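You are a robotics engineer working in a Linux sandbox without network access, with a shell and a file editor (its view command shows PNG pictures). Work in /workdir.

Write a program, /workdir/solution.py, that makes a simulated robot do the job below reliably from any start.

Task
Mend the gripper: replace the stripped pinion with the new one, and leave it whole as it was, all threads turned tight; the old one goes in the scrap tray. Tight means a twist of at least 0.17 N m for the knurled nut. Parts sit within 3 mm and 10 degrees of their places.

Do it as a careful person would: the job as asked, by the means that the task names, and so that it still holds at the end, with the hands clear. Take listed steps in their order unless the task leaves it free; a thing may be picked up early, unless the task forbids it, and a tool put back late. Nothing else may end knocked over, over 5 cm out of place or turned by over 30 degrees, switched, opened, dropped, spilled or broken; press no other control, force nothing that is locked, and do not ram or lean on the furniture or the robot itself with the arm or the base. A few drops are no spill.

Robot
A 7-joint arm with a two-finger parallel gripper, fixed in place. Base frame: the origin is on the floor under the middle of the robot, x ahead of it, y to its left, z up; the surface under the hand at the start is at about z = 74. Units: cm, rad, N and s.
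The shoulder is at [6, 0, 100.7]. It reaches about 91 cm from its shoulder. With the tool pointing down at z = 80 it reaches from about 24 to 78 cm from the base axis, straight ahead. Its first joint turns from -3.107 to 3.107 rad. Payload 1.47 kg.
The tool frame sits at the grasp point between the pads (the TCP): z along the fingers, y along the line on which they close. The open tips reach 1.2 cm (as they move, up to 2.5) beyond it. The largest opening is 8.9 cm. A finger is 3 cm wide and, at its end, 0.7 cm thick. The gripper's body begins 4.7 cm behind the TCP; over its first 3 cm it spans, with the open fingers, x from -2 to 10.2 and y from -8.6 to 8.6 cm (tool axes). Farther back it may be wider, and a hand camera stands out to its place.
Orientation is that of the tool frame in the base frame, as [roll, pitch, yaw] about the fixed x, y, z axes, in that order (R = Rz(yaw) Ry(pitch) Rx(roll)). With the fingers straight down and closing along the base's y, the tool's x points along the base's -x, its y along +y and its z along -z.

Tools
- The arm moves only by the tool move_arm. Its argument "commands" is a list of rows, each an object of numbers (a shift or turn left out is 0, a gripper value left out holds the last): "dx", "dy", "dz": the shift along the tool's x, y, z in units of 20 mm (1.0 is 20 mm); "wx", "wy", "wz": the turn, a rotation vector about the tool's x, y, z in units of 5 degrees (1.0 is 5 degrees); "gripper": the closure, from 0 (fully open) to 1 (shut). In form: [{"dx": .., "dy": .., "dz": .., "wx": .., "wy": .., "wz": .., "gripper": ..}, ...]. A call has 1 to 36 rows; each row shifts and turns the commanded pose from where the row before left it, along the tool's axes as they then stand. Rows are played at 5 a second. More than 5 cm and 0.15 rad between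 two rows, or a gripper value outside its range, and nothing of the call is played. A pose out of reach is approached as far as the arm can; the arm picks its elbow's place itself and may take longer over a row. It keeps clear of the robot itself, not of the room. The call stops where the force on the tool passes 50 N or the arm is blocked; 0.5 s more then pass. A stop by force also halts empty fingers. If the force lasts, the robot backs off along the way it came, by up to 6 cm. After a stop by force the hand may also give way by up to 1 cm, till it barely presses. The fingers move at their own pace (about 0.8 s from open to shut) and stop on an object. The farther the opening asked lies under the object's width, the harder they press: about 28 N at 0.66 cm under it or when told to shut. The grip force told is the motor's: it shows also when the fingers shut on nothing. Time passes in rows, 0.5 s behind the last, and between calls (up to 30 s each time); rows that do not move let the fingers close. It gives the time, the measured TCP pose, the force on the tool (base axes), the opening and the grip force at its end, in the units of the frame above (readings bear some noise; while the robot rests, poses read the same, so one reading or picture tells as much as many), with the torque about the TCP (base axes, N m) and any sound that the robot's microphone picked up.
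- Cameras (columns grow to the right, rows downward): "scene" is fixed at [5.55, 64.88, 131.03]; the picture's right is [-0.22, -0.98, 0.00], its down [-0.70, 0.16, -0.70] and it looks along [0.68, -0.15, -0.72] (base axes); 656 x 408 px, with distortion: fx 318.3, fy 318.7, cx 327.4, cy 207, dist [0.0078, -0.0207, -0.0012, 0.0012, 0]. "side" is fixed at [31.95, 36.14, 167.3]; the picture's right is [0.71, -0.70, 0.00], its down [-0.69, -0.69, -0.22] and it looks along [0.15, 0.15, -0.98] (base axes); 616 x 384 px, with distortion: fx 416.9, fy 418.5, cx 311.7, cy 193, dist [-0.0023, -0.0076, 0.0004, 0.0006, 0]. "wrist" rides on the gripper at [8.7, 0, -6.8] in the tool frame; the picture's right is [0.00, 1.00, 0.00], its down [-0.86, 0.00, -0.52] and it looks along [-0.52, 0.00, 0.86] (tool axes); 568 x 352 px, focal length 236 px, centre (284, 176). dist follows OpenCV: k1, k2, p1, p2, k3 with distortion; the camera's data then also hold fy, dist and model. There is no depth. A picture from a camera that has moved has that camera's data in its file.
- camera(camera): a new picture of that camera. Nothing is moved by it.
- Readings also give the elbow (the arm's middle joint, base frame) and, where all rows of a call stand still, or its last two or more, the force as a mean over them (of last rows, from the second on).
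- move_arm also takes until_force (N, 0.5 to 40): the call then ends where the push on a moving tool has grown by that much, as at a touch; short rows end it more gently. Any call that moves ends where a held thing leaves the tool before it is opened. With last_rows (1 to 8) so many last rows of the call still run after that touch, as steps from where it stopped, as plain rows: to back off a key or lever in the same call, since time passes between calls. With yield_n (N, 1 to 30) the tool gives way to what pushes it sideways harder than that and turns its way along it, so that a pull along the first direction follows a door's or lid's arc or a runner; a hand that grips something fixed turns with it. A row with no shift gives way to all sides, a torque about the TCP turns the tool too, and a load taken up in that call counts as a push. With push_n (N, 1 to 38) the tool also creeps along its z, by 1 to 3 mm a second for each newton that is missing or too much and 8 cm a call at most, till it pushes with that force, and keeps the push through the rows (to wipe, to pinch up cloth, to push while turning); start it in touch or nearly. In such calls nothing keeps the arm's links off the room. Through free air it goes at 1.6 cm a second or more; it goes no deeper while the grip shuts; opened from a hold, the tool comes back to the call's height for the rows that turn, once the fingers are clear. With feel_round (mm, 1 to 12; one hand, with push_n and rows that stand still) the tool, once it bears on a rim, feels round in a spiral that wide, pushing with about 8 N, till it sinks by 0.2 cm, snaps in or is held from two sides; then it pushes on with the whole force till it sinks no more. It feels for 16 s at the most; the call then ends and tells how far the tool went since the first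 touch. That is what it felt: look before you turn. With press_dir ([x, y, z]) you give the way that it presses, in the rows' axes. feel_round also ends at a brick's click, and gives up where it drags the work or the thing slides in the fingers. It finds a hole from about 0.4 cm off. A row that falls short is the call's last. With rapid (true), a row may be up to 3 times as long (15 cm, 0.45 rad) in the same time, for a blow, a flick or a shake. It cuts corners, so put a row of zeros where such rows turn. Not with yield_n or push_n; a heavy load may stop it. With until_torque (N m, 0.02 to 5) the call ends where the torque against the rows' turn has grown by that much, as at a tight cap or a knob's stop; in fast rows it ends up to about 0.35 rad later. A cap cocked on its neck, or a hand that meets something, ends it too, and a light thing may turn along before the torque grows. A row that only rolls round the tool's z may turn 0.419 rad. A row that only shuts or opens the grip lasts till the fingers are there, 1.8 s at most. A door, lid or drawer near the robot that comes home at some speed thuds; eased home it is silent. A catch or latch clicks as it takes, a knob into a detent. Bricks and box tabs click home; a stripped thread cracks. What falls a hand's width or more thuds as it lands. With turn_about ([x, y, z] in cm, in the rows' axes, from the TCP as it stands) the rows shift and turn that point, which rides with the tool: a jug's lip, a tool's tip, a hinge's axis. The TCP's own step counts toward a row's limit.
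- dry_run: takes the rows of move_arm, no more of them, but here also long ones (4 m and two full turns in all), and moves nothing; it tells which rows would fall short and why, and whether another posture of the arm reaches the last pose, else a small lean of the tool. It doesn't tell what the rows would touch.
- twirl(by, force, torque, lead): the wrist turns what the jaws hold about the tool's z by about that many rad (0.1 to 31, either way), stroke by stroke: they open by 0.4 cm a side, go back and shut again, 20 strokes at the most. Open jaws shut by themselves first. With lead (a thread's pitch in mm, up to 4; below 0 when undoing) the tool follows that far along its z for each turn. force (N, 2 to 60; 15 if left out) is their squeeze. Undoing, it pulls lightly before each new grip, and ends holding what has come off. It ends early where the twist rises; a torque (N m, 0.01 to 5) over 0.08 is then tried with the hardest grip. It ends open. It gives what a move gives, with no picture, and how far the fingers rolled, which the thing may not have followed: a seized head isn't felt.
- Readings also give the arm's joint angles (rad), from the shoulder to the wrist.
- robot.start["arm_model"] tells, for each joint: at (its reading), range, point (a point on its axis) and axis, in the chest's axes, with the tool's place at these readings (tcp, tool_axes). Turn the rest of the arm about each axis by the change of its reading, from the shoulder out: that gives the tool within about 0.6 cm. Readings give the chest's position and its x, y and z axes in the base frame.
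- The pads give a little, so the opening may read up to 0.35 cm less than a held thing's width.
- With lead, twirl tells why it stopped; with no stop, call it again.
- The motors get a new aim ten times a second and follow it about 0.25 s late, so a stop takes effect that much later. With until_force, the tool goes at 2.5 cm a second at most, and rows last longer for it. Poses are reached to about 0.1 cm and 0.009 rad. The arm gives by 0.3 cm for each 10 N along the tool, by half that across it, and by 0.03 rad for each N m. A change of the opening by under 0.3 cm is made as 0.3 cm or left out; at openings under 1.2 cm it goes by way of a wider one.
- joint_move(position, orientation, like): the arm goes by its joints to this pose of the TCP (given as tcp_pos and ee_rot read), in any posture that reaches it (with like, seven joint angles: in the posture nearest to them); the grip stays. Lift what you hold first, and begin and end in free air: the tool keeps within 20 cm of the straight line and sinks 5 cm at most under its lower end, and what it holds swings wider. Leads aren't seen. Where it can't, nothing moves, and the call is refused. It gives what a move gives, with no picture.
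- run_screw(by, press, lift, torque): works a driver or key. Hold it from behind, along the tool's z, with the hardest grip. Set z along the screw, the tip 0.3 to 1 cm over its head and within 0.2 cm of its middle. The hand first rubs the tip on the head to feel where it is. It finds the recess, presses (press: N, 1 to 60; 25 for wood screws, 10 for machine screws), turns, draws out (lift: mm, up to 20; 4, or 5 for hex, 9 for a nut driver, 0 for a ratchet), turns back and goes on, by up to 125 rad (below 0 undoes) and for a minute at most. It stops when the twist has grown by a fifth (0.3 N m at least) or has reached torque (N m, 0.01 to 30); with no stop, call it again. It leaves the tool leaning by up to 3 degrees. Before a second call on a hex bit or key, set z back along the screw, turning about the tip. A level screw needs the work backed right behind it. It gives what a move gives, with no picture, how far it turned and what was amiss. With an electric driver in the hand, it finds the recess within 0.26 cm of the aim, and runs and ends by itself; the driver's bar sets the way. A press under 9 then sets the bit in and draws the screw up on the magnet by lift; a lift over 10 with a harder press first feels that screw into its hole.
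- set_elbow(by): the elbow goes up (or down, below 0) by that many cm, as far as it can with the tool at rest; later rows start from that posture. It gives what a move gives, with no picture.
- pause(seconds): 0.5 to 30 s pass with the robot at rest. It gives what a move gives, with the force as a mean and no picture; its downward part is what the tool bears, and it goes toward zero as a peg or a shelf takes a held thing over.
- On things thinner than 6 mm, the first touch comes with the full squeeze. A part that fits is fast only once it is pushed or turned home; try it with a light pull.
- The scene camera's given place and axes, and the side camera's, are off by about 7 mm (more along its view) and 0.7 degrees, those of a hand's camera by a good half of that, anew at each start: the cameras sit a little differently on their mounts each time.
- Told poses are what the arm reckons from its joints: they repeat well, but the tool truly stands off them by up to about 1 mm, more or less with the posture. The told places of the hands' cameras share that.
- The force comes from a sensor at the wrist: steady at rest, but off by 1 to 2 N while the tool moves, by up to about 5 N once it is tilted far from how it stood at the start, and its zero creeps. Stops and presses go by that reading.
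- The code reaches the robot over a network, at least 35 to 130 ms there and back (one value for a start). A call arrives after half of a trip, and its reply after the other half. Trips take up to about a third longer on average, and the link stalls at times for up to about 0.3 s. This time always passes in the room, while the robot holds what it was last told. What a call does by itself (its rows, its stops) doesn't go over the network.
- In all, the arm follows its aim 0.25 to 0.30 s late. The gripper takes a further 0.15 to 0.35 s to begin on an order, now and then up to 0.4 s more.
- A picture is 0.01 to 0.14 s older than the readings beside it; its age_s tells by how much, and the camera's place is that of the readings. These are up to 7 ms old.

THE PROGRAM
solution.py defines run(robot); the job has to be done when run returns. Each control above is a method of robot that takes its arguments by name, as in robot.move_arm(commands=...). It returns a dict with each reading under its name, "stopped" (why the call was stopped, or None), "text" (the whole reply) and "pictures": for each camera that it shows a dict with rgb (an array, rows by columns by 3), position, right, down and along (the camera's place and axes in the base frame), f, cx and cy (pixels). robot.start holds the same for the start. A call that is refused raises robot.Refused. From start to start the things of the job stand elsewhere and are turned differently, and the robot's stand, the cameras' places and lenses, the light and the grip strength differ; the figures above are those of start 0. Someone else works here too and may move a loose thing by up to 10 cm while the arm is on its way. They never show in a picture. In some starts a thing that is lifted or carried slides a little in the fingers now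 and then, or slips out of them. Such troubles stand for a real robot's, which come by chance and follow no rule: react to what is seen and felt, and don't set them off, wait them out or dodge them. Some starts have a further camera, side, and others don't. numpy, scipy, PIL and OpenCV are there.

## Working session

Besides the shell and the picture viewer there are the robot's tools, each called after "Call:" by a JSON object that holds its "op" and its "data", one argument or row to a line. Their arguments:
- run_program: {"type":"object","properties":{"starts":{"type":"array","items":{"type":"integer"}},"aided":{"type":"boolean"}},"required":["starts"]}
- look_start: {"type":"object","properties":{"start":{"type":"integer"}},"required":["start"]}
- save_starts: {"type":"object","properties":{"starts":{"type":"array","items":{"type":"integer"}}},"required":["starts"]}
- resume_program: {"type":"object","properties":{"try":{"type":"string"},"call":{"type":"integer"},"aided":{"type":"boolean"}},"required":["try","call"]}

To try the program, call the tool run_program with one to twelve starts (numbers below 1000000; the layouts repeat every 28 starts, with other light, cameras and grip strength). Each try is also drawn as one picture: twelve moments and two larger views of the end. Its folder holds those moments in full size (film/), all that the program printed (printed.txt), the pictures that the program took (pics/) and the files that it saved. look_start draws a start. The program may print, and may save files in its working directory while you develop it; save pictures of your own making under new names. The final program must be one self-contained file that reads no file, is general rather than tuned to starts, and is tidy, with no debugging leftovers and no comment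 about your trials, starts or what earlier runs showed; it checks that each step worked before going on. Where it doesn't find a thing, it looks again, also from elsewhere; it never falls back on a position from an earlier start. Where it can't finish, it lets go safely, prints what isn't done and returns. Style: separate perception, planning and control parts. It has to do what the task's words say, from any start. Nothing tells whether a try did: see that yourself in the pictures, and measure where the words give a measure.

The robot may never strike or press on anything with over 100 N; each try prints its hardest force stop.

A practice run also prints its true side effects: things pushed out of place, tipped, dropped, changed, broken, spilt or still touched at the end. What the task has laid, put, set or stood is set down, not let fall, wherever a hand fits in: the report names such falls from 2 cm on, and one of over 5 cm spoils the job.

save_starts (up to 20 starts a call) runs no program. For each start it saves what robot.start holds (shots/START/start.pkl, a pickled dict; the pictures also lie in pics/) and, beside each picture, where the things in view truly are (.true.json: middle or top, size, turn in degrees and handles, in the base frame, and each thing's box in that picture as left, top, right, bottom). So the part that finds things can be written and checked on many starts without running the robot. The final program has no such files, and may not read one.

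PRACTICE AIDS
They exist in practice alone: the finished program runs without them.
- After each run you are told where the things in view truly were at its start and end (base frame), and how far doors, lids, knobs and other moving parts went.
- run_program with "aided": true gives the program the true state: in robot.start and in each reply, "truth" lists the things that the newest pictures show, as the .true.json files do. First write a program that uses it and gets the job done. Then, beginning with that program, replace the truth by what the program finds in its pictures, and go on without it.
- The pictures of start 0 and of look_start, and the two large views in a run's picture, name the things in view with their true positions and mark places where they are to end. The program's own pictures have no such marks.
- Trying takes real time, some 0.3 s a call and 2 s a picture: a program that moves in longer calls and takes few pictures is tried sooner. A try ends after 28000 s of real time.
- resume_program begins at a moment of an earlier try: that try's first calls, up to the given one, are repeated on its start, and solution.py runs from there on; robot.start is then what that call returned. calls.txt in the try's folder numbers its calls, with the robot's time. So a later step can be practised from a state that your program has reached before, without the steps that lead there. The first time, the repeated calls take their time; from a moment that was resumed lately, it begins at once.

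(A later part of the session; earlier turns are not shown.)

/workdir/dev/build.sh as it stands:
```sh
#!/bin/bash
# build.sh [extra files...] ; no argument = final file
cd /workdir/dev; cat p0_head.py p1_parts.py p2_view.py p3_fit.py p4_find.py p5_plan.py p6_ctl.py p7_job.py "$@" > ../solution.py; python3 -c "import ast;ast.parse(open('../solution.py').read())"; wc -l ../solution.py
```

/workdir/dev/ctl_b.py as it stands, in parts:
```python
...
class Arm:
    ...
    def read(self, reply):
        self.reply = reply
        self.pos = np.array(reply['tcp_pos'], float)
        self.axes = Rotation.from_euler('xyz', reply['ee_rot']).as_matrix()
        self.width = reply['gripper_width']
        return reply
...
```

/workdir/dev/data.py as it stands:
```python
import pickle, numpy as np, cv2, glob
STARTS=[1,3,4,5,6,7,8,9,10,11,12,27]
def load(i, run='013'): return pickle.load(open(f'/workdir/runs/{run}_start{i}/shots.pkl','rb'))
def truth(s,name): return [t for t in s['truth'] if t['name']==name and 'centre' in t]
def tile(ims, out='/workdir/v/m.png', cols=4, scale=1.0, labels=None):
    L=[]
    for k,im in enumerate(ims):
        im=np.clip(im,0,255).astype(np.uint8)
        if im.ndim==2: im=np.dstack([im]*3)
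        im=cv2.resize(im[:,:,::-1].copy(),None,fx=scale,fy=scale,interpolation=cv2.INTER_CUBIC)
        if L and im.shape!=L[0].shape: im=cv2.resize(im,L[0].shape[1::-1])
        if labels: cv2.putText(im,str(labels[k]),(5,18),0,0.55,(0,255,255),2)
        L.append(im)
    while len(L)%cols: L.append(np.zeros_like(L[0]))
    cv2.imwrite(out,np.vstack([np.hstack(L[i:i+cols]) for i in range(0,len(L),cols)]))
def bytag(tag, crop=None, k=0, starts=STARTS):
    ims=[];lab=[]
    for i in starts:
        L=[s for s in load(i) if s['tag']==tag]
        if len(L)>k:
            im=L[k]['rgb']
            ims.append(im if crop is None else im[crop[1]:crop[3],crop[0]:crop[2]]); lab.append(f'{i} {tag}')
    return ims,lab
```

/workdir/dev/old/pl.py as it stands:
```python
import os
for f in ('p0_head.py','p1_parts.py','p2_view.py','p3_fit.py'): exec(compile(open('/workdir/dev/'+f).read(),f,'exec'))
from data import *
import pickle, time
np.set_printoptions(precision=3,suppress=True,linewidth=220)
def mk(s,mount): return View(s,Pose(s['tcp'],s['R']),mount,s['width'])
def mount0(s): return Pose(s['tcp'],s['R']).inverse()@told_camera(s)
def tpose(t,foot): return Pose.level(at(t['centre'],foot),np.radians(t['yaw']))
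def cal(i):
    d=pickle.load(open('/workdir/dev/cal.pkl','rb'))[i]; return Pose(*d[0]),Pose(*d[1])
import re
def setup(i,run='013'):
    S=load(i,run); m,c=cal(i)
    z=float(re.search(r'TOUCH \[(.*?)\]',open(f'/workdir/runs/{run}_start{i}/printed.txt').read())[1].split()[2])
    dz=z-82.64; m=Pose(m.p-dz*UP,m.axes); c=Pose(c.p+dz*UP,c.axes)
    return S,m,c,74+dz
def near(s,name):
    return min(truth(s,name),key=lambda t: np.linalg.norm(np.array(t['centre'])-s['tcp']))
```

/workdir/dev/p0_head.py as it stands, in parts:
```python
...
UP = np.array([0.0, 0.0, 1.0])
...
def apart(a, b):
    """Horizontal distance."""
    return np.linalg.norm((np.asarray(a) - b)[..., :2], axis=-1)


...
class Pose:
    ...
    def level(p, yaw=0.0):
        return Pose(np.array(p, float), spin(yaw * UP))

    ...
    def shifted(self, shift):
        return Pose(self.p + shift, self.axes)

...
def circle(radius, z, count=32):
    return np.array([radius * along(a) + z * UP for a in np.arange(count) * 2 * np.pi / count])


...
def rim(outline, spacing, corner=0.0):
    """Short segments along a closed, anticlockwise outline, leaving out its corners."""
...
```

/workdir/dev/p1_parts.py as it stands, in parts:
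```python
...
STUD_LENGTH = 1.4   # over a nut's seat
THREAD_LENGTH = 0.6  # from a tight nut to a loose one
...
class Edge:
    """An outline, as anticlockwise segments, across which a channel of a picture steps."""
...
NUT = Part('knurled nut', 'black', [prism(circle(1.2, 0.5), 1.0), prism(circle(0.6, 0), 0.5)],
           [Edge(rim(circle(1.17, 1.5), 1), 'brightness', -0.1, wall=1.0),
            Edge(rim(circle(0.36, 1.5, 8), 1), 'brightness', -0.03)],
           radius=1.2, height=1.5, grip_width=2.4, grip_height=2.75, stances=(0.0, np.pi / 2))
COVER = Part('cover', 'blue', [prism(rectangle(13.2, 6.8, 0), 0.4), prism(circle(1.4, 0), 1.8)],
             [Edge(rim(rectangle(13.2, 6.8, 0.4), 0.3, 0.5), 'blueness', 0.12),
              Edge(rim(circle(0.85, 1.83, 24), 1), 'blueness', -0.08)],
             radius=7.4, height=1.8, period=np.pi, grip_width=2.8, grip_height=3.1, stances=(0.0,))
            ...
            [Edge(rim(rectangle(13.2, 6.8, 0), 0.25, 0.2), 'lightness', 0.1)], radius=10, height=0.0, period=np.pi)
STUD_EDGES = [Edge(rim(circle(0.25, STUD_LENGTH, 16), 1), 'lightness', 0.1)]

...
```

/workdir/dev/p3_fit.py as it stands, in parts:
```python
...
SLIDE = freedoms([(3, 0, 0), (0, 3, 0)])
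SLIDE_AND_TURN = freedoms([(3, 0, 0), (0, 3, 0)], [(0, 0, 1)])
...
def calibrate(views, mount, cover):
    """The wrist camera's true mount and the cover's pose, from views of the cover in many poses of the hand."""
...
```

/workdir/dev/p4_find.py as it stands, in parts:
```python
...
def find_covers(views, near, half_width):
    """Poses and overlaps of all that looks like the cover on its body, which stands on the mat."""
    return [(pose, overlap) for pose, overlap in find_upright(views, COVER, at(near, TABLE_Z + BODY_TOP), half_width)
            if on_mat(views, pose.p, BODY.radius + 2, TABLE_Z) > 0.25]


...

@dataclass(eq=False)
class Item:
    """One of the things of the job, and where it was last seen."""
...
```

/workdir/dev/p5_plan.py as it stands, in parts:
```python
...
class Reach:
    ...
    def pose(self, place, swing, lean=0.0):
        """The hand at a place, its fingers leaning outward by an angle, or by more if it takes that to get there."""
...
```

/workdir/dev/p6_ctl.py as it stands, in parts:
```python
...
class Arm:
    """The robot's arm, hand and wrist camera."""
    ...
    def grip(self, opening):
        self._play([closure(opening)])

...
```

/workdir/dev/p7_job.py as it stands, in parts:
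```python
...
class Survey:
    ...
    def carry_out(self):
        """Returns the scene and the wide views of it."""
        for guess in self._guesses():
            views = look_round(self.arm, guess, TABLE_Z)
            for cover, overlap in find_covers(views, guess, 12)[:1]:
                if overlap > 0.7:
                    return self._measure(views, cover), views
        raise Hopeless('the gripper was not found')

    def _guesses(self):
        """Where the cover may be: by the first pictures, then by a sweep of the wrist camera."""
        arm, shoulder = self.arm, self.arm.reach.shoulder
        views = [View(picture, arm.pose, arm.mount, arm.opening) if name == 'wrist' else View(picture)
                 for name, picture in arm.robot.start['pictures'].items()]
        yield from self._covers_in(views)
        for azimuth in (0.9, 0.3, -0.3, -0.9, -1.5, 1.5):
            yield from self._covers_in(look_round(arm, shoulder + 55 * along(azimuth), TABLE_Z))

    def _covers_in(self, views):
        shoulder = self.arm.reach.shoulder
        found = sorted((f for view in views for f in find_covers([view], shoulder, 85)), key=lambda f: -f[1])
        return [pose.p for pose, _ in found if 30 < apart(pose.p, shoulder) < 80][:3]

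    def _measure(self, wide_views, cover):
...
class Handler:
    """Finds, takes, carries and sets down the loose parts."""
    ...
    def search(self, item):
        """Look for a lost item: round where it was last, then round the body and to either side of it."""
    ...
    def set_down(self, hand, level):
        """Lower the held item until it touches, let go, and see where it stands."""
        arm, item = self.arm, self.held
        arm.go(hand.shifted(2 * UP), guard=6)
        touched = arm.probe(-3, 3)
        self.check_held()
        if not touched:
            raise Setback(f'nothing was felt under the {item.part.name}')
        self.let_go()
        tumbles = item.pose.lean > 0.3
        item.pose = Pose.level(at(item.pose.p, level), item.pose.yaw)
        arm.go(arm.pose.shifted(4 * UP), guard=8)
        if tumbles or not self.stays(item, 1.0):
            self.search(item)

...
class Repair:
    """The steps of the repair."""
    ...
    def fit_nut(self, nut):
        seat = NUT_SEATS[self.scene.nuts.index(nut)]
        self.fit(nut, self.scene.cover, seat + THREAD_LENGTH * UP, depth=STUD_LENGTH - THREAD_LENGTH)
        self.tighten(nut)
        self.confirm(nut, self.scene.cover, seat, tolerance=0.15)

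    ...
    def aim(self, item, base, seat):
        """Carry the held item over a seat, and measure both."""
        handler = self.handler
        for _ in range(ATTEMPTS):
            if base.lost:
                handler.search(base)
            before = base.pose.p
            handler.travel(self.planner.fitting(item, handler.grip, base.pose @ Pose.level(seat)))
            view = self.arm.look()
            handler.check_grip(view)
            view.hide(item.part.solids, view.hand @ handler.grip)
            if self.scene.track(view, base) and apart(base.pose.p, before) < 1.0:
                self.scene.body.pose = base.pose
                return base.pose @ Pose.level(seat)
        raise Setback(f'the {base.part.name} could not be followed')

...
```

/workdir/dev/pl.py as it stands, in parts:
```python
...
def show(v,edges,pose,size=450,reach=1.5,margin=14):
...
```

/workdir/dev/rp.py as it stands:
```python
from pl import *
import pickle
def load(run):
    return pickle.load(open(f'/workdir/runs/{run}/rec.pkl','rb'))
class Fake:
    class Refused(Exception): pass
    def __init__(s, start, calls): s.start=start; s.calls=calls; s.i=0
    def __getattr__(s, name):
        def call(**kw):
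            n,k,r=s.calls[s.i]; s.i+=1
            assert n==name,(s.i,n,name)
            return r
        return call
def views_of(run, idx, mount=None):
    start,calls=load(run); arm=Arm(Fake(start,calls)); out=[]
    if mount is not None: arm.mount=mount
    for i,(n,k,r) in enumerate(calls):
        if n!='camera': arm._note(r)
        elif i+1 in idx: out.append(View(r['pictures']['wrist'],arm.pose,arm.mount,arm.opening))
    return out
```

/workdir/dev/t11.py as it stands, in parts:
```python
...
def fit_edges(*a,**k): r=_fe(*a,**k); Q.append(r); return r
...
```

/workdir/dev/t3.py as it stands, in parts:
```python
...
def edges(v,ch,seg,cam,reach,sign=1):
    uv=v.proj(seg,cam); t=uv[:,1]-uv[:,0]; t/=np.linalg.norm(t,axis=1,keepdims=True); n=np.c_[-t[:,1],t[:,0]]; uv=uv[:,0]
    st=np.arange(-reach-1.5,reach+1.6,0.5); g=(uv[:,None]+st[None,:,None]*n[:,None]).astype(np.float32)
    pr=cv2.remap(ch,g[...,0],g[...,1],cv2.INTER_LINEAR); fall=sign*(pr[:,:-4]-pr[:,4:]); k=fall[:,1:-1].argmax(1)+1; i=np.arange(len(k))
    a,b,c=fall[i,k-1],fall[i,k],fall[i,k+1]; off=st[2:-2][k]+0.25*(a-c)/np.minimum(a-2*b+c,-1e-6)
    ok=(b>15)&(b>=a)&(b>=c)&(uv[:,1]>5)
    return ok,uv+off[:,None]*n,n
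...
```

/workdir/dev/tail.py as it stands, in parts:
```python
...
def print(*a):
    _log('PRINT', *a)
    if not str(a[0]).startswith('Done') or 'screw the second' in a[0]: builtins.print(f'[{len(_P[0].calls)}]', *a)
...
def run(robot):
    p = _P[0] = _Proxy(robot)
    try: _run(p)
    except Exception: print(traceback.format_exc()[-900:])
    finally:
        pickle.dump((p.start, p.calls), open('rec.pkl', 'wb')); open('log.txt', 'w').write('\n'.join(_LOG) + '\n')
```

View /tmp/a.png

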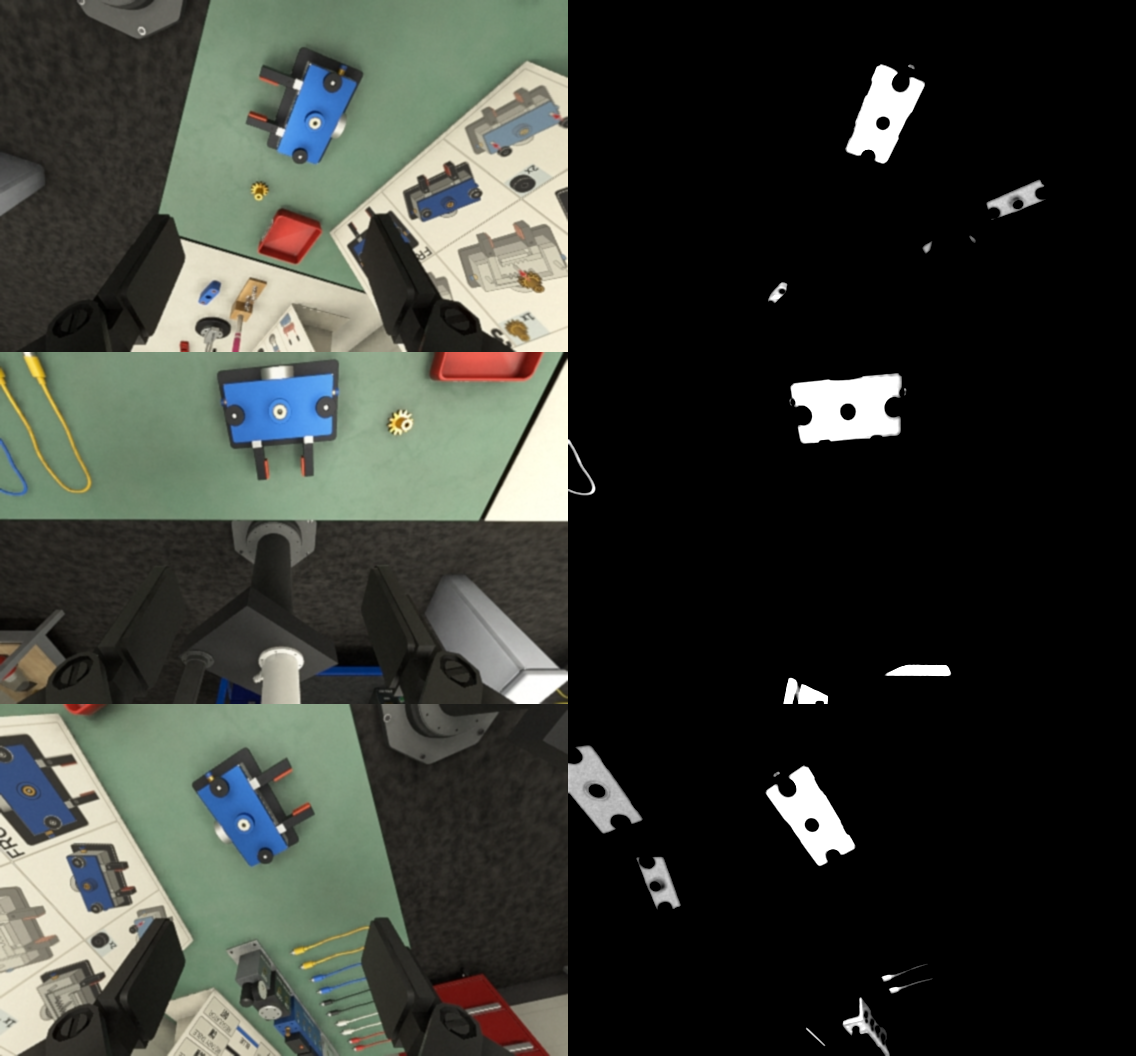

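```bash
cd /workdir/dev && cat > ins.py <<'E'
import re,glob,sys,numpy as np
np.set_printoptions(precision=2,suppress=True,sign='+',floatmode='fixed')
A={}
for f in sorted(sum([glob.glob(f'/workdir/runs/{r}_start*/log.txt') for r in sys.argv[1:]],[])):
    L=open(f).read().split('\n'); held=None
    for i,l in enumerate(L):
        if ' held ' in l[:18]: held=l; felt=''; tgt=None; stuck=None; ns=0
        if held and 'move_arm 4 ' in l and 'until' not in l: ns+=1
        if held and 'settled' in l:
            m=re.search(r'\[([^\[]*?)\] target foot \[(.*?)\] yaw (\S+)',l); err=np.array(eval(m[1])); tgt=np.array(eval(m[2])); yaw=float(m[3]); stuck=L[i+1]
        if held and ('PRINT felt' in l or 'PRINT rocked' in l): felt+=l.split()[-1][0]
        if held and 'letgo' in l and tgt is not None:
            m=re.search(r'letgo (.*?) foot \[(.*?)\] yaw (\S+)',l); foot=np.array(eval(m[2])); R=np.array([[np.cos(yaw),np.sin(yaw),0],[-np.sin(yaw),np.cos(yaw),0],[0,0,1]])
            d=np.array([float(x) for x in re.search(r' d \[(.*?)\]',held)[1].split()])
            sp=np.array(eval(re.search(r'\[([\d., -]+)\] q7',stuck)[1])); F=np.array(eval(re.search(r'F \[(.*?)\]',stuck)[1]))
            A.setdefault(m[1],[]).append(f"{f.split('/')[3]:12s} {felt:2s} n{ns} err{err[:2]} held{d[:2]} end-aim{(R@(foot-tgt))[:2]} z{sp[2]:.2f}->{foot[2]+3:.2f} F{np.round(R@F,1)} dyaw{float(m[3])-yaw:+.3f}")
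            held=None
for k,v in A.items(): print(k); print('\n'.join(v))
E
python3 ins.py 016
```

```text
new pinion
016_start0      n1 err[-0.02 -0.01] held[+0.04 +0.02] end-aim[+0.05 +0.03] z80.96->80.96 F[+1.10 +0.10 +0.40] dyaw+0.002
016_start16     n6 err[-0.05 -0.03] held[+0.01 -0.00] end-aim[+0.03 +0.01] z81.02->81.02 F[-0.50 +0.10 +0.30] dyaw-0.001
016_start17  f  n5 err[-0.00 +0.00] held[-0.04 +0.01] end-aim[-0.08 +0.06] z82.60->81.02 F[+0.40 -0.00 -0.90] dyaw-0.019
016_start18     n0 err[-0.01 -0.00] held[-0.03 -0.02] end-aim[+0.05 -0.04] z81.02->81.02 F[-0.10 +0.10 +0.50] dyaw+0.006
016_start19     n0 err[-0.01 -0.01] held[+0.01 -0.02] end-aim[-0.03 -0.01] z80.99->80.99 F[+0.40 -0.20 +1.30] dyaw-0.005
016_start2   f  n2 err[+0.00 +0.01] held[-0.01 -0.02] end-aim[-0.04 -0.01] z82.59->81.09 F[-0.10 -0.10 -0.70] dyaw+0.006
016_start20  f  n6 err[-0.03 +0.04] held[+0.01 +0.06] end-aim[-0.03 +0.09] z82.54->80.95 F[-0.80 +0.60 -1.20] dyaw-0.020
016_start21     n6 err[-0.02 +0.07] held[+0.05 +0.02] end-aim[+0.09 +0.02] z80.90->80.90 F[+0.70 +1.10 +0.20] dyaw+0.003
016_start22     n6 err[+0.00 +0.03] held[+0.03 +0.02] end-aim[+0.03 -0.00] z81.09->81.09 F[-0.00 -0.10 +0.20] dyaw-0.003
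016_start23     n5 err[-0.02 -0.01] held[+0.03 +0.01] end-aim[+0.07 +0.04] z81.00->81.00 F[+0.50 +0.30 +0.70] dyaw-0.002
016_start24     n6 err[+0.01 -0.05] held[+0.09 +0.03] end-aim[+0.05 +0.02] z81.00->81.00 F[-0.30 -0.20 +0.70] dyaw+0.002
cover
016_start0   f  n4 err[+0.01 -0.01] held[-0.03 -0.02] end-aim[-0.01 +0.07] z81.96->81.35 F[+0.50 -0.50 -1.40] dyaw-0.009
016_start16  f  n4 err[+0.01 -0.01] held[-0.05 -0.02] end-aim[-0.07 +0.02] z82.01->81.41 F[-0.10 +0.20 -0.90] dyaw+0.000
016_start17     n1 err[+0.01 -0.02] held[+0.01 -0.01] end-aim[+0.02 +0.06] z81.45->81.45 F[+0.10 +0.10 +0.40] dyaw+0.003
016_start18     n5 err[+0.01 +0.00] held[-0.06 +0.01] end-aim[+0.02 -0.03] z81.40->81.40 F[+0.10 -0.10 +0.70] dyaw-0.003
016_start19     n1 err[-0.03 +0.01] held[-0.04 -0.03] end-aim[-0.01 -0.07] z81.61->81.61 F[-0.30 -0.10 +0.20] dyaw+0.001
016_start2      n2 err[-0.02 -0.02] held[-0.03 -0.01] end-aim[+0.02 +0.04] z81.38->81.38 F[-0.50 +0.10 +0.40] dyaw+0.005
016_start20     n1 err[-0.02 +0.00] held[-0.03 +0.02] end-aim[+0.01 +0.06] z81.34->81.34 F[-0.50 +0.10 -0.40] dyaw+0.000
016_start21     n1 err[+0.01 -0.02] held[-0.04 -0.02] end-aim[+0.00 -0.03] z81.33->81.33 F[-0.60 +0.30 -0.40] dyaw+0.001
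016_start22  f  n0 err[-0.03 +0.00] held[-0.07 -0.00] end-aim[-0.04 +0.04] z83.16->81.43 F[+0.00 -0.10 -1.20] dyaw-0.006
016_start23     n1 err[+0.01 +0.01] held[-0.03 -0.01] end-aim[+0.03 -0.02] z81.41->81.41 F[+0.30 +0.80 +1.80] dyaw+0.003
016_start24  f  n1 err[-0.01 -0.00] held[-0.05 +0.01] end-aim[-0.02 -0.08] z81.87->81.47 F[-0.30 -0.20 +0.80] dyaw+0.002
knurled nut
016_start0      n1 err[+0.01 +0.03] held[+0.01 -0.00] end-aim[-0.02 -0.09] z82.08->82.08 F[+0.70 -0.90 -0.20] dyaw-0.005
016_start0      n0 err[+0.00 -0.01] held[+0.00 -0.00] end-aim[-0.08 -0.04] z82.13->82.13 F[+1.60 -0.30 -0.30] dyaw+0.001
016_start16     n0 err[-0.01 +0.02] held[-0.02 -0.02] end-aim[-0.03 -0.06] z82.09->82.09 F[+0.10 +0.30 -0.40] dyaw-0.002
016_start16     n6 err[-0.04 -0.04] held[+0.02 -0.02] end-aim[-0.00 -0.02] z82.02->82.02 F[-0.40 +0.10 -0.20] dyaw-0.003
016_start17     n6 err[-0.01 +0.03] held[-0.02 +0.01] end-aim[-0.06 -0.07] z81.99->81.99 F[-0.30 -0.20 +0.00] dyaw+0.000
016_start17  f  n0 err[+0.02 -0.00] held[-0.01 +0.01] end-aim[-0.31 -0.01] z82.64->81.93 F[-0.10 -0.40 -0.50] dyaw+0.028
016_start18     n1 err[+0.00 -0.01] held[-0.01 +0.00] end-aim[-0.04 +0.01] z82.05->82.05 F[-0.30 +0.30 +0.40] dyaw+0.000
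016_start18  f  n6 err[-0.01 -0.02] held[-0.03 -0.00] end-aim[-0.05 +0.06] z82.71->82.01 F[-0.50 +0.10 +0.50] dyaw+0.002
016_start19     n1 err[-0.02 +0.01] held[-0.02 -0.02] end-aim[-0.03 +0.02] z82.11->82.11 F[-0.20 -0.20 +0.70] dyaw-0.001
016_start19  f  n6 err[-0.03 +0.01] held[-0.01 -0.01] end-aim[-0.00 +0.10] z82.77->82.04 F[-0.40 +0.20 +0.60] dyaw-0.000
016_start2   f  n3 err[+0.00 +0.02] held[-0.06 -0.01] end-aim[-0.12 -0.06] z82.78->82.07 F[-0.50 -0.10 +0.20] dyaw+0.001
016_start2   f  n5 err[+0.01 -0.00] held[+0.01 -0.02] end-aim[-0.07 -0.03] z82.69->82.04 F[+0.10 -0.20 -0.10] dyaw+0.006
016_start20     n2 err[-0.01 +0.00] held[-0.02 +0.02] end-aim[-0.00 -0.02] z82.03->82.03 F[-0.40 +0.00 -0.10] dyaw-0.005
016_start20  f  n6 err[+0.02 -0.04] held[-0.01 +0.02] end-aim[-0.09 -0.02] z82.69->81.97 F[-0.70 -0.30 -0.60] dyaw-0.003
016_start21     n1 err[+0.01 +0.02] held[-0.01 -0.01] end-aim[-0.03 +0.06] z81.94->81.94 F[-0.10 +0.60 +0.40] dyaw-0.006
016_start21  f  n0 err[-0.01 +0.00] held[-0.01 -0.01] end-aim[-0.14 +0.04] z82.63->81.91 F[-1.50 +0.30 -0.20] dyaw+0.001
016_start22  f  n3 err[+0.00 -0.01] held[-0.02 +0.01] end-aim[-0.14 -0.16] z82.68->81.99 F[+0.20 -0.10 -0.80] dyaw+0.003
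016_start22     n3 err[-0.01 +0.02] held[-0.05 +0.01] end-aim[-0.02 -0.05] z82.07->82.07 F[+0.30 +0.10 -0.20] dyaw+0.002
016_start23  f  n1 err[+0.01 +0.01] held[+0.02 -0.00] end-aim[-0.44 -0.14] z82.65->81.99 F[+0.60 -0.00 -0.20] dyaw+0.003
016_start23  f  n1 err[-0.02 +0.01] held[+0.02 +0.00] end-aim[-0.03 +0.04] z82.74->82.05 F[+0.50 +0.20 +0.60] dyaw-0.015
016_start24  f  n3 err[-0.01 +0.03] held[-0.01 +0.02] end-aim[-0.54 -0.19] z82.64->81.92 F[-0.30 -0.10 -0.10] dyaw-0.038
016_start24     n6 err[+0.04 -0.02] held[-0.01 -0.01] end-aim[-0.00 +0.09] z82.06->82.06 F[-0.20 -0.00 +0.80] dyaw-0.005
```

```bash
cd /workdir/dev && cat > u2.py <<'E'
from rp import *
import pl, glob, re, sys
# replay, and at each nut aim compare the stud's own fit with the cover-based aim
rows=[]; ims=[]
_aim=Repair.aim
def aim(self,item,base,seat):
    last=[]
    look=self.arm.look
    def lk(): v=look(); last.append(v); return v
    self.arm.look=lk
    t=_aim(self,item,base,seat); del self.arm.look
    if item.part is NUT:
        v=last[-1]; s=t.shifted(-THREAD_LENGTH*UP)
        p,q=fit_edges([v],STUD_EDGES,s,SLIDE,reaches=(4,2,1.5))
        c=fit_edges([v],COVER.edges[:1],base.pose,SLIDE_AND_TURN)[0]
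        print(run_, 'stud-aim',np.round(v.hand.axes.T@(p.p-s.p),2)[:2],round(q,2),'outline only',np.round(v.hand.axes.T@(c(seat)-t.p),2)[:2],'grip',np.round(self.handler.grip.p,2),flush=True)
        ims.append(show(v,STUD_EDGES,p,size=300,margin=30))
    return t
Repair.aim=aim
pl.print=lambda *a:None
for run_ in sys.argv[1:]:
    st,calls=load(run_)
    try: run(Fake(st,calls))
    except AssertionError as e: print('diverged',e)
cv2.imwrite('/tmp/a.png',np.vstack([np.hstack((ims+[ims[0]*0]*4)[i:i+4]) for i in range(0,len(ims),4)])[...,::-1])
E
time python3 u2.py 016_start{0,16,17,18,19,2,20,21,22,23,24}
```

```text
016_start0 stud-aim [ 0.02 -0.09] 0.5 outline only [-0.  0.] grip [-0.03 -0.   -2.77]
016_start0 stud-aim [-0.01 -0.04] 0.69 outline only [0.   0.01] grip [-0.05 -0.   -2.81]
016_start16 stud-aim [ 0.02 -0.09] 0.75 outline only [-0.  0.] grip [ 0.01 -0.02 -2.78]
016_start16 stud-aim [ 0.01 -0.08] 0.75 outline only [-0.  0.] grip [ 0.06 -0.02 -2.68]
016_start17 stud-aim [-0.  -0.1] 0.75 outline only [ 0.   -0.01] grip [-0.04  0.01 -2.67]
016_start17 stud-aim [-0.02 -0.  ] 0.62 outline only [0. 0.] grip [-0.02  0.01 -2.75]
016_start18 stud-aim [-0.06 -0.01] 0.69 outline only [-0. -0.] grip [ 0.   -0.   -2.78]
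016_start18 stud-aim [-0.06  0.07] 0.75 outline only [0. 0.] grip [-0.05  0.   -2.7 ]
016_start19 stud-aim [-0.06  0.07] 0.81 outline only [ 0. -0.] grip [-0.   -0.02 -2.75]
016_start19 stud-aim [-0.01  0.14] 0.62 outline only [-0. -0.] grip [-0.06 -0.01 -2.73]
016_start2 stud-aim [-0.08 -0.04] 1.0 outline only [ 0. -0.] grip [ 0.01 -0.01 -2.76]
016_start2 stud-aim [-0. -0.] 0.69 outline only [0.   0.01] grip [-0.01 -0.02 -2.75]
016_start20 stud-aim [-0.05 -0.02] 1.0 outline only [ 0. -0.] grip [ 0.08  0.02 -2.72]
016_start20 stud-aim [-0.09  0.  ] 1.0 outline only [-0.    0.01] grip [-0.04  0.02 -2.74]
016_start21 stud-aim [-0.03  0.03] 0.81 outline only [ 0. -0.] grip [ 0.02 -0.01 -2.7 ]
016_start21 stud-aim [-0.01  0.05] 0.62 outline only [-0. -0.] grip [-0.07 -0.01 -2.71]
016_start22 stud-aim [ 0.02 -0.09] 0.81 outline only [0.   0.01] grip [-0.    0.   -2.67]
016_start22 stud-aim [-0.01 -0.07] 0.75 outline only [0.   0.01] grip [-0.13  0.01 -2.7 ]
016_start23 stud-aim [-0.03 -0.03] 0.56 outline only [ 0. -0.] grip [-0.02 -0.   -2.69]
016_start23 stud-aim [-0.03  0.02] 0.81 outline only [0. 0.] grip [-0.03  0.   -2.74]
016_start24 stud-aim [0.02 0.06] 0.56 outline only [ 0.   -0.01] grip [-0.09  0.02 -2.71]
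016_start24 stud-aim [0.4  0.14] 0.38 outline only [-0. -0.] grip [-0.05 -0.01 -2.77]
real	0m25.974s
user	0m34.292s
sys	0m0.633s
```

View /tmp/a.png

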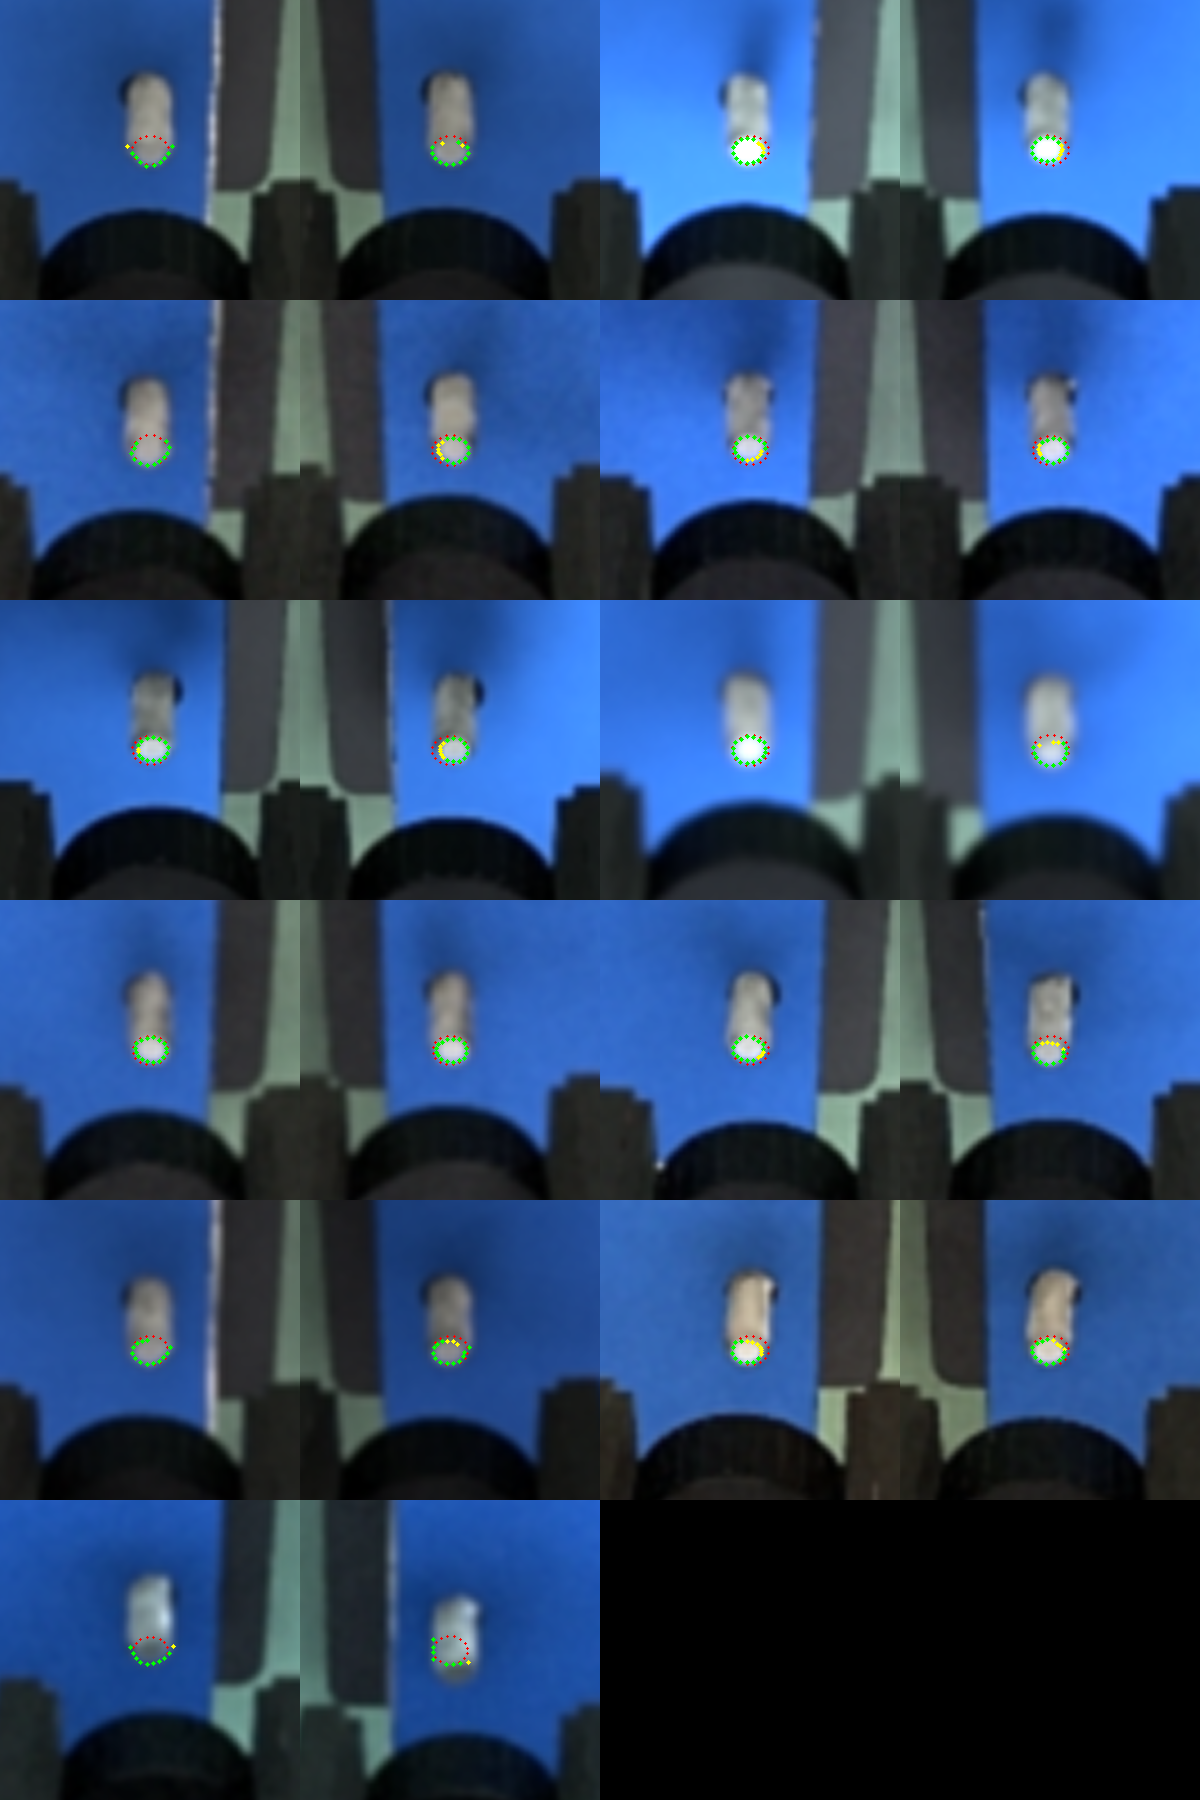

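```bash
cd /workdir/dev && cat > u3.py <<'E'
from rp import *
import pl, sys
D=[]
_aim=Repair.aim
def aim(self,item,base,seat):
    last=[]
    look=self.arm.look
    def lk(): v=look(); last.append(v); return v
    self.arm.look=lk
    t=_aim(self,item,base,seat); del self.arm.look
    if item.part is NUT: D.append([last[-1],t.shifted(-THREAD_LENGTH*UP),self.handler.grip,None])
    return t
Repair.aim=aim
_lg=Handler.let_go
def lg(h):
    if D and D[-1][3] is None: D[-1][3]=(h.arm.pose@h.grip).p
    _lg(h)
Handler.let_go=lg
pl.print=lambda *a:None
for run_ in sys.argv[1:]:
    st,calls=load(run_); run(Fake(st,calls))
end=np.array([v.hand.axes.T@(e-s.p) for v,s,g,e in D])[:,:2]; ok=np.linalg.norm(end,axis=1)<0.25
print('cover only',end[ok].mean(0),end[ok].std(0))
for ch,st in (('blueness',-0.12),):
  for r,z in ((0.25,1.4),(0.3,1.32),(0.3,1.4),(0.33,1.32)):
    E=[Edge(rim(circle(r,z,24),1),ch,st)]; F=[fit_edges([v],E,s,SLIDE,reaches=(4,2,1.5)) for v,s,g,e in D]
    d=np.array([v.hand.axes.T@(p.p-s.p) for (v,s,g,e),(p,q) in zip(D,F)])[:,:2]
    print(ch,r,z,'res',(end-d)[ok].mean(0),(end-d)[ok].std(0),'q',np.round([q for p,q in F],2))
    if (r,z)==(0.3,1.32): print(np.hstack([d,end]).round(2).T); ims=[show(v,E,p,size=200,margin=20) for (v,s,g,e),(p,q) in zip(D,F)]
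cv2.imwrite('/tmp/a.png',np.vstack([np.hstack((ims+[ims[0]*0]*6)[i:i+6]) for i in range(0,len(ims),6)])[...,::-1])
E
time python3 u3.py 016_start{0,16,17,18,19,2,20,21,22,23,24}
```

```text
cover only [-0.05  -0.012] [0.045 0.064]
blueness 0.25 1.4 res [-0.066 -0.007] [0.041 0.026] q [0.54 0.58 0.62 0.58 0.54 0.58 0.58 0.58 0.58 0.58 0.58 0.58 0.62 0.62 0.58 0.62 0.58 0.58 0.58 0.58 0.58 0.58]
blueness 0.3 1.32 res [-0.075 -0.008] [0.04  0.025] q [0.67 0.67 0.67 0.67 0.67 0.67 0.67 0.67 0.67 0.67 0.67 0.67 0.67 0.67 0.67 0.67 0.67 0.67 0.67 0.67 0.67 0.67]
[[ 0.03  0.    0.06  0.09  0.    0.05  0.05  0.    0.02  0.06 -0.04  0.01 -0.   -0.04  0.05  0.02  0.04  0.01  0.02  0.02  0.05  0.06]
 [-0.08 -0.03 -0.05 -0.03 -0.07 -0.04  0.01  0.03  0.04  0.07 -0.02 -0.01 -0.03 -0.02  0.06  0.08 -0.07 -0.05  0.02  0.04  0.07  0.07]
 [-0.01 -0.08 -0.03 -0.   -0.06 -0.31 -0.04 -0.04 -0.03  0.   -0.12 -0.08 -0.   -0.09 -0.03 -0.14 -0.14 -0.03 -0.44 -0.04 -0.54  0.  ]
 [-0.09 -0.04 -0.06 -0.02 -0.07 -0.01  0.01  0.05  0.02  0.1  -0.07 -0.03 -0.02 -0.02  0.06  0.04 -0.16 -0.05 -0.14  0.04 -0.18  0.09]]
blueness 0.3 1.4 res [-0.136 -0.007] [0.04  0.025] q [0.67 0.67 0.67 0.71 0.67 0.67 0.67 0.67 0.67 0.67 0.67 0.67 0.67 0.67 0.67 0.67 0.67 0.67 0.71 0.67 0.67 0.67]
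blueness 0.33 1.32 res [-0.111 -0.006] [0.04  0.025] q [0.75 0.62 0.75 0.75 0.71 0.75 0.75 0.75 0.75 0.71 0.71 0.71 0.75 0.75 0.75 0.62 0.71 0.75 0.71 0.71 0.67 0.67]
real	0m25.763s
user	0m34.099s
sys	0m0.701s
```

View /tmp/a.png

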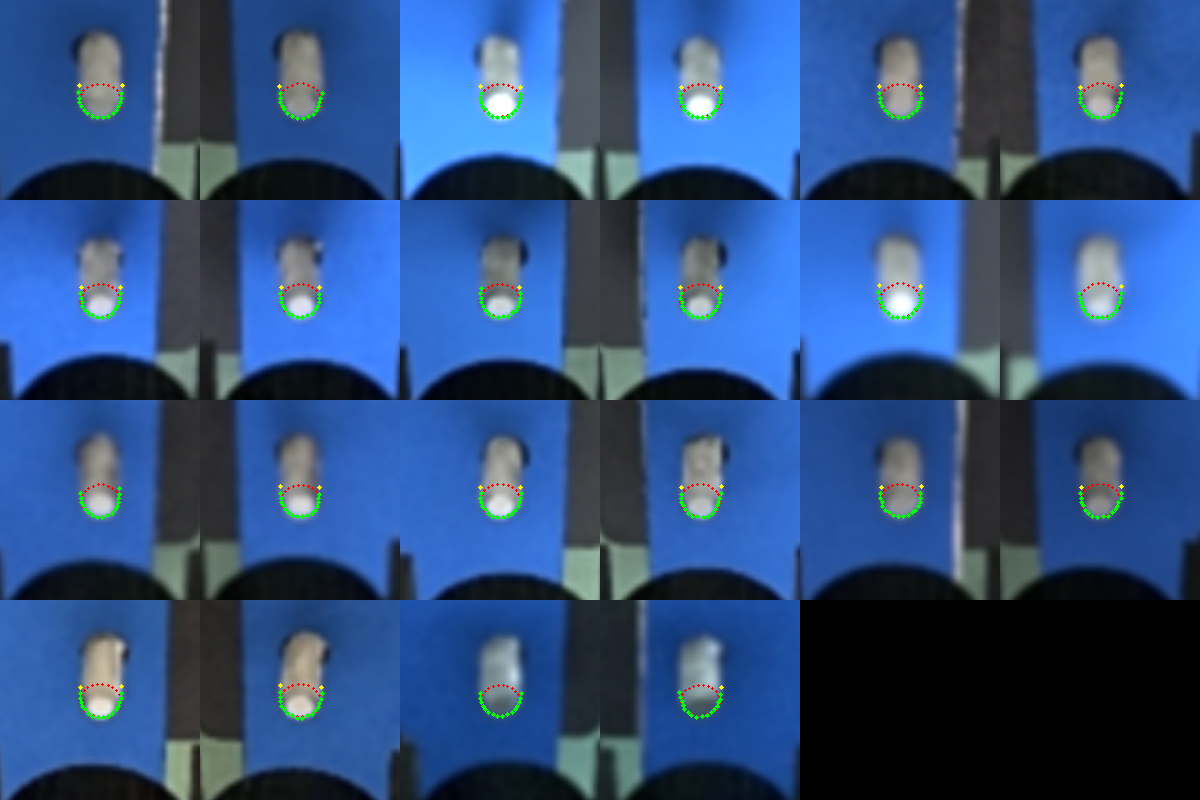

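```bash
cd /workdir/dev && cat > u4.py <<'E'
from rp import *
import pl, sys
for run_ in sys.argv[1:]:
    st,calls=load(run_)
    for n,k,r in calls:
        if n=='twirl': print(run_, r['tcp_pos'][2], r['stopped'], r.get('fingers rolled'), r['gripper_width'])
print(r['text']); print([c[2]['text'] for c in calls if c[0]=='twirl'][0])
_c=Repair.confirm; R={}
def c(self,item,base,seat,tolerance):
    _c(self,item,base,seat,tolerance); R.setdefault(item.part.name+str(tolerance),[]).append((self.arm.pose.axes.T@(item.pose.p-base.pose(seat)))[:2])
Repair.confirm=c
pl.print=lambda *a:None
for run_ in sys.argv[1:]:
    st,calls=load(run_); run(Fake(st,calls))
for k,v in R.items(): print(k); print(np.round(np.array(v).T,2))
E
time python3 u4.py 016_start{0,16,17,18,19,2,20,21,22,23,24}
```

```text
016_start0 81.43 the twist at the wrist rose to the torque asked for 5.952 3.64
016_start0 81.38 the twist at the wrist rose to the torque asked for 6.213 3.64
016_start16 81.42 the twist at the wrist rose to the torque asked for 6.231 3.64
016_start16 81.4 the twist at the wrist rose to the torque asked for 5.969 3.52
016_start17 81.47 the twist at the wrist rose to the torque asked for 5.969 3.56
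016_start17 81.39 the twist at the wrist rose to the torque asked for 6.248 3.63
016_start18 81.38 the twist at the wrist rose to the torque asked for 5.952 3.64
016_start18 81.44 the twist at the wrist rose to the torque asked for 6.109 3.52
016_start19 81.41 the twist at the wrist rose to the torque asked for 6.161 3.64
016_start19 81.4 the twist at the wrist rose to the torque asked for 5.882 3.53
016_start2 81.38 the twist at the wrist rose to the torque asked for 5.952 3.53
016_start2 81.42 the twist at the wrist rose to the torque asked for 5.952 3.53
016_start20 81.36 the twist at the wrist rose to the torque asked for 5.847 3.51
016_start20 81.36 the twist at the wrist rose to the torque asked for 5.934 3.65
016_start21 81.51 the twist at the wrist rose to the torque asked for 6.144 3.64
016_start21 81.54 the twist at the wrist rose to the torque asked for 6.144 3.64
016_start22 81.64 the twist at the wrist rose to the torque asked for 6.144 3.64
016_start22 81.44 the twist at the wrist rose to the torque asked for 5.969 3.52
016_start23 81.42 the twist at the wrist rose to the torque asked for 5.864 3.64
016_start23 81.42 the twist at the wrist rose to the torque asked for 6.144 3.53
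016_start24 81.4 the twist at the wrist rose to the torque asked for 5.882 3.51
016_start24 81.38 the twist at the wrist rose to the torque asked for 6.161 3.64
clock: 732.0
tcp_pos: [33.63, 44.1, 95.99]
ee_rot: [3.14, 0.005, 0.297]
contact_force: [0.2, -0.2, 0.4]
torque: [0.02, 0.04, 0.03]
gripper_width: 8.89
grasp_force: 0.0
joint angles: [1.058, 0.18, -0.052, 1.841, 0.012, 1.127, 0.703]
elbow: [11.3, 8.91, 128.59]
joints allow a turn about the tool's z of: [2.443, -3.84]
chest position: [0.0, -0.0, 100.7]
chest axes: [[1.0, 0.0, 0.0], [0.0, 1.0, 0.0], [0.0, 0.0, 1.0]]
clock: 569.4
tcp_pos: [35.64, 38.96, 81.4]
ee_rot: [3.136, -0.007, 0.86]
contact_force: [0.1, -0.5, 0.4]
mean force: [0.08, -0.43, 0.38]
torque: [0.05, 0.01, 0.03]
gripper_width: 3.51
grasp_force: 0.1
joint angles: [1.1, 0.29, -0.182, 2.159, 0.072, 0.693, 0.01]
elbow: [12.91, 11.4, 127.3]
chest position: [0.0, -0.0, 100.7]
chest axes: [[1.0, 0.0, 0.0], [0.0, 1.0, 0.0], [0.0, 0.0, 1.0]]
fingers rolled: 5.882
strokes: 4
stopped: the twist at the wrist rose to the torque asked for
new pinion0.25
[[ 0.    0.01  0.    0.01 -0.05 -0.06 -0.04  0.01  0.03  0.03  0.06]
 [-0.02 -0.01  0.05 -0.01 -0.01  0.01  0.   -0.01 -0.    0.01  0.01]]
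cover0.25
[[-0.02 -0.07  0.02 -0.01 -0.01  0.03 -0.02 -0.06 -0.02  0.02 -0.01]
 [ 0.08  0.04  0.05 -0.05 -0.03  0.02  0.07 -0.07  0.06 -0.02 -0.09]]
knurled nut0.25
[[-0.03 -0.04  0.01  0.03 -0.04 -0.01  0.   -0.03 -0.02  0.   -0.05 -0.02 -0.01 -0.05  0.02 -0.05 -0.   -0.02 -0.04 -0.03 -0.03 -0.  ]
 [-0.06 -0.06 -0.04 -0.04 -0.07 -0.02 -0.01  0.03  0.05  0.07 -0.01 -0.01 -0.01 -0.02  0.1   0.05  0.01 -0.06  0.04  0.02  0.04  0.07]]
knurled nut0.15
[[-0.01 -0.03  0.04  0.04 -0.02  0.01  0.   -0.04 -0.01  0.01 -0.05 -0.   -0.02 -0.07  0.02 -0.03  0.   -0.   -0.05 -0.02 -0.03  0.01]
 [-0.04 -0.05 -0.02 -0.05 -0.03 -0.05  0.02  0.02  0.07  0.05 -0.02  0.   -0.02 -0.03  0.08  0.04 -0.05 -0.05  0.05  0.02  0.06  0.05]]
real	0m27.421s
user	0m35.838s
sys	0m0.648s
```

```bash
cd /workdir/dev && cat > ed.py <<'E'
def sub(f, old, new):
    s=open('/workdir/dev/'+f).read(); assert s.count(old)==1,(f,s.count(old),old[:60]); open('/workdir/dev/'+f,'w').write(s.replace(old,new))
def between(f, a, b, new):
    s=open('/workdir/dev/'+f).read(); i=s.index(a); j=s.index(b,i) if b else len(s); open('/workdir/dev/'+f,'w').write(s[:i]+new+s[j:])
E
python3 - <<'E'
from ed import *
sub('p1_parts.py',"STUD_EDGES = [Edge(rim(circle(0.25, STUD_LENGTH, 16), 1), 'lightness', 0.1)]",
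"STUD_TIP = Edge(rim(circle(0.3, STUD_LENGTH - THREAD_LENGTH - 0.2, 24), 1), 'blueness', -0.12)   # over a loose nut's foot")
sub('p4_find.py','''@dataclass(eq=False)
class Item:''','''def find_stud(view, seat):
    """A nut's seat on the cover, centred on the stud; the cover has some play round it."""
    found, agreeing = fit_edges([view], [STUD_TIP], seat, SLIDE, reaches=(4, 2, 1.5))
    return found if agreeing > 0.5 and apart(found.p, seat.p) < 0.2 else seat


@dataclass(eq=False)
class Item:''')
sub('p7_job.py','''                return base.pose @ Pose.level(seat)
        raise''','''                target = base.pose @ Pose.level(seat)
                return find_stud(view, target) if item.part is NUT else target
        raise''')
sub('p7_job.py','''                if overlap > 0.7:
                    return self._measure(views, cover), views
''','''                mount, cover, agreeing = calibrate(views, self.arm.mount, cover)
                if overlap > 0.55 and agreeing > 0.6:
                    self.arm.mount = mount
                    return self._measure(views, cover), views
''')
sub('p7_job.py','''        yield from self._covers_in(views)
        for azimuth in (0.9, 0.3, -0.3, -0.9, -1.5, 1.5):
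''','''        ahead = arm.reach.azimuth(arm.pose.p)
        yield from self._covers_in(views)
        for azimuth in ahead + np.array([0.0, 0.6, -0.6]):
''')
sub('p7_job.py',"tumbles = item.pose.lean > 0.3","tumbles = not item.upright")
sub('p7_job.py',"seat, tolerance=0.15)","seat, tolerance=0.2)")
E
cat > u5.py <<'E'
from rp import *
import glob
for d in sorted(glob.glob('/workdir/runs/016_*')):
    r=d.split('/')[-1]; st,calls=load(r); arm=Arm(Fake(st,calls)); vs=views_of(r,[2,4,6])
    t=[t for t in st['truth'] if t['name']=='gripper cover'][0]
    c,o=find_covers(vs,np.array(t['centre']),12)[0]; m,c2,a=calibrate(vs,arm.mount,c)
    print(r,round(o,2),round(a,2),(c.p-t['centre'])[:2],(c2.p-t['centre'])[:2],m.p,re.search(r'calibrate (\[.*?\])',open(d+'/log.txt').read()+' calibrate []')[1])
E
python3 u5.py; ./build.sh tail.py
```

```text
1435 ../solution.pyTraceback (most recent call last):
  File "/workdir/dev/u5.py", line 6, in <module>
    c,o=find_covers(vs,np.array(t['centre']),12)[0]; m,c2,a=calibrate(vs,arm.mount,c)
        ~~~~~~~~~~~^^^^^^^^^^^^^^^^^^^^^^^^^^^^^
  File "p4_find.py", line 44, in find_covers
    return [(pose, overlap) for pose, overlap in find_upright(views, COVER, at(near, TABLE_Z + BODY_TOP), half_width)
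                                                 ~~~~~~~~~~~~^^^^^^^^^^^^^^^^^^^^^^^^^^^^^^^^^^^^^^^^^^^^^^^^^^^^^^^^
  File "p4_find.py", line 34, in find_upright
    for pose in blobs(views, part, foot, half_width):
                ~~~~~^^^^^^^^^^^^^^^^^^^^^^^^^^^^^^^
  File "p4_find.py", line 14, in blobs
    colour, seen = np.array([view.colour_at(part.colour, grid.places) for view in views]).swapaxes(0, 1)
                   ~~~~~~~~~~~~~~~~~~~~~~~~~~~~~~~~~~~~~~~~~~~~~~~~~~~~~~~~~~~~~~~~~~~~~~~~~~~~~~~^^^^^^
numpy.exceptions.AxisError: axis2: axis 1 is out of bounds for array of dimension 1
```

```bash
cd /workdir/dev && sed -i 's/vs=views_of(r,\[2,4,6\])/vs=views_of(r,[i+1 for i,c in enumerate(calls) if c[0]=="camera"][:3])/' u5.py && python3 u5.py
```

```text
016_start0 0.82 0.91 [0.072 0.162] [0.032 0.04 ] [ 8.532 -0.161  6.234] [ 8.55 -0.07  6.26]
016_start15 0.69 0.93 [0.044 0.433] [ 0.058 -0.022] [ 8.441 -0.57   6.928] []
016_start16 0.83 0.91 [-0.037 -0.01 ] [-0.008 -0.011] [8.773 0.076 6.76 ] [8.65 0.02 6.92]
016_start17 0.77 0.91 [0.054 0.117] [-0.002  0.008] [ 8.236 -0.168  6.844] [ 8.23 -0.18  6.97]
016_start18 0.77 0.9 [-0.073 -0.027] [-0.048  0.041] [8.793 0.21  7.097] [8.77 0.3  7.16]
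016_start19 0.83 0.9 [-0.12   0.036] [-0.014  0.018] [8.828 0.071 6.87 ] [ 8.87 -0.08  6.89]
016_start2 0.8 0.92 [0.123 0.034] [ 0.047 -0.088] [8.418 0.246 6.366] [8.25 0.24 6.69]
016_start20 0.77 0.91 [-0.113 -0.135] [ 0.032 -0.029] [9.213 0.121 6.96 ] [9.11 0.1  7.19]
016_start21 0.78 0.92 [-0.088 -0.103] [ 0.103 -0.109] [ 8.962 -0.265  6.964] [ 9.   -0.16  6.96]
016_start22 0.78 0.92 [-0.029 -0.034] [0.041 0.053] [ 9.007 -0.011  6.864] [ 8.88 -0.25  7.03]
016_start23 0.75 0.91 [-0.204  0.029] [ 0.022 -0.059] [ 8.78  -0.569  6.666] [ 8.86 -0.53  6.54]
016_start24 0.8 0.92 [-0.116 -0.082] [0.014 0.006] [9.425 0.202 7.032] [9.37 0.12 7.24]
```

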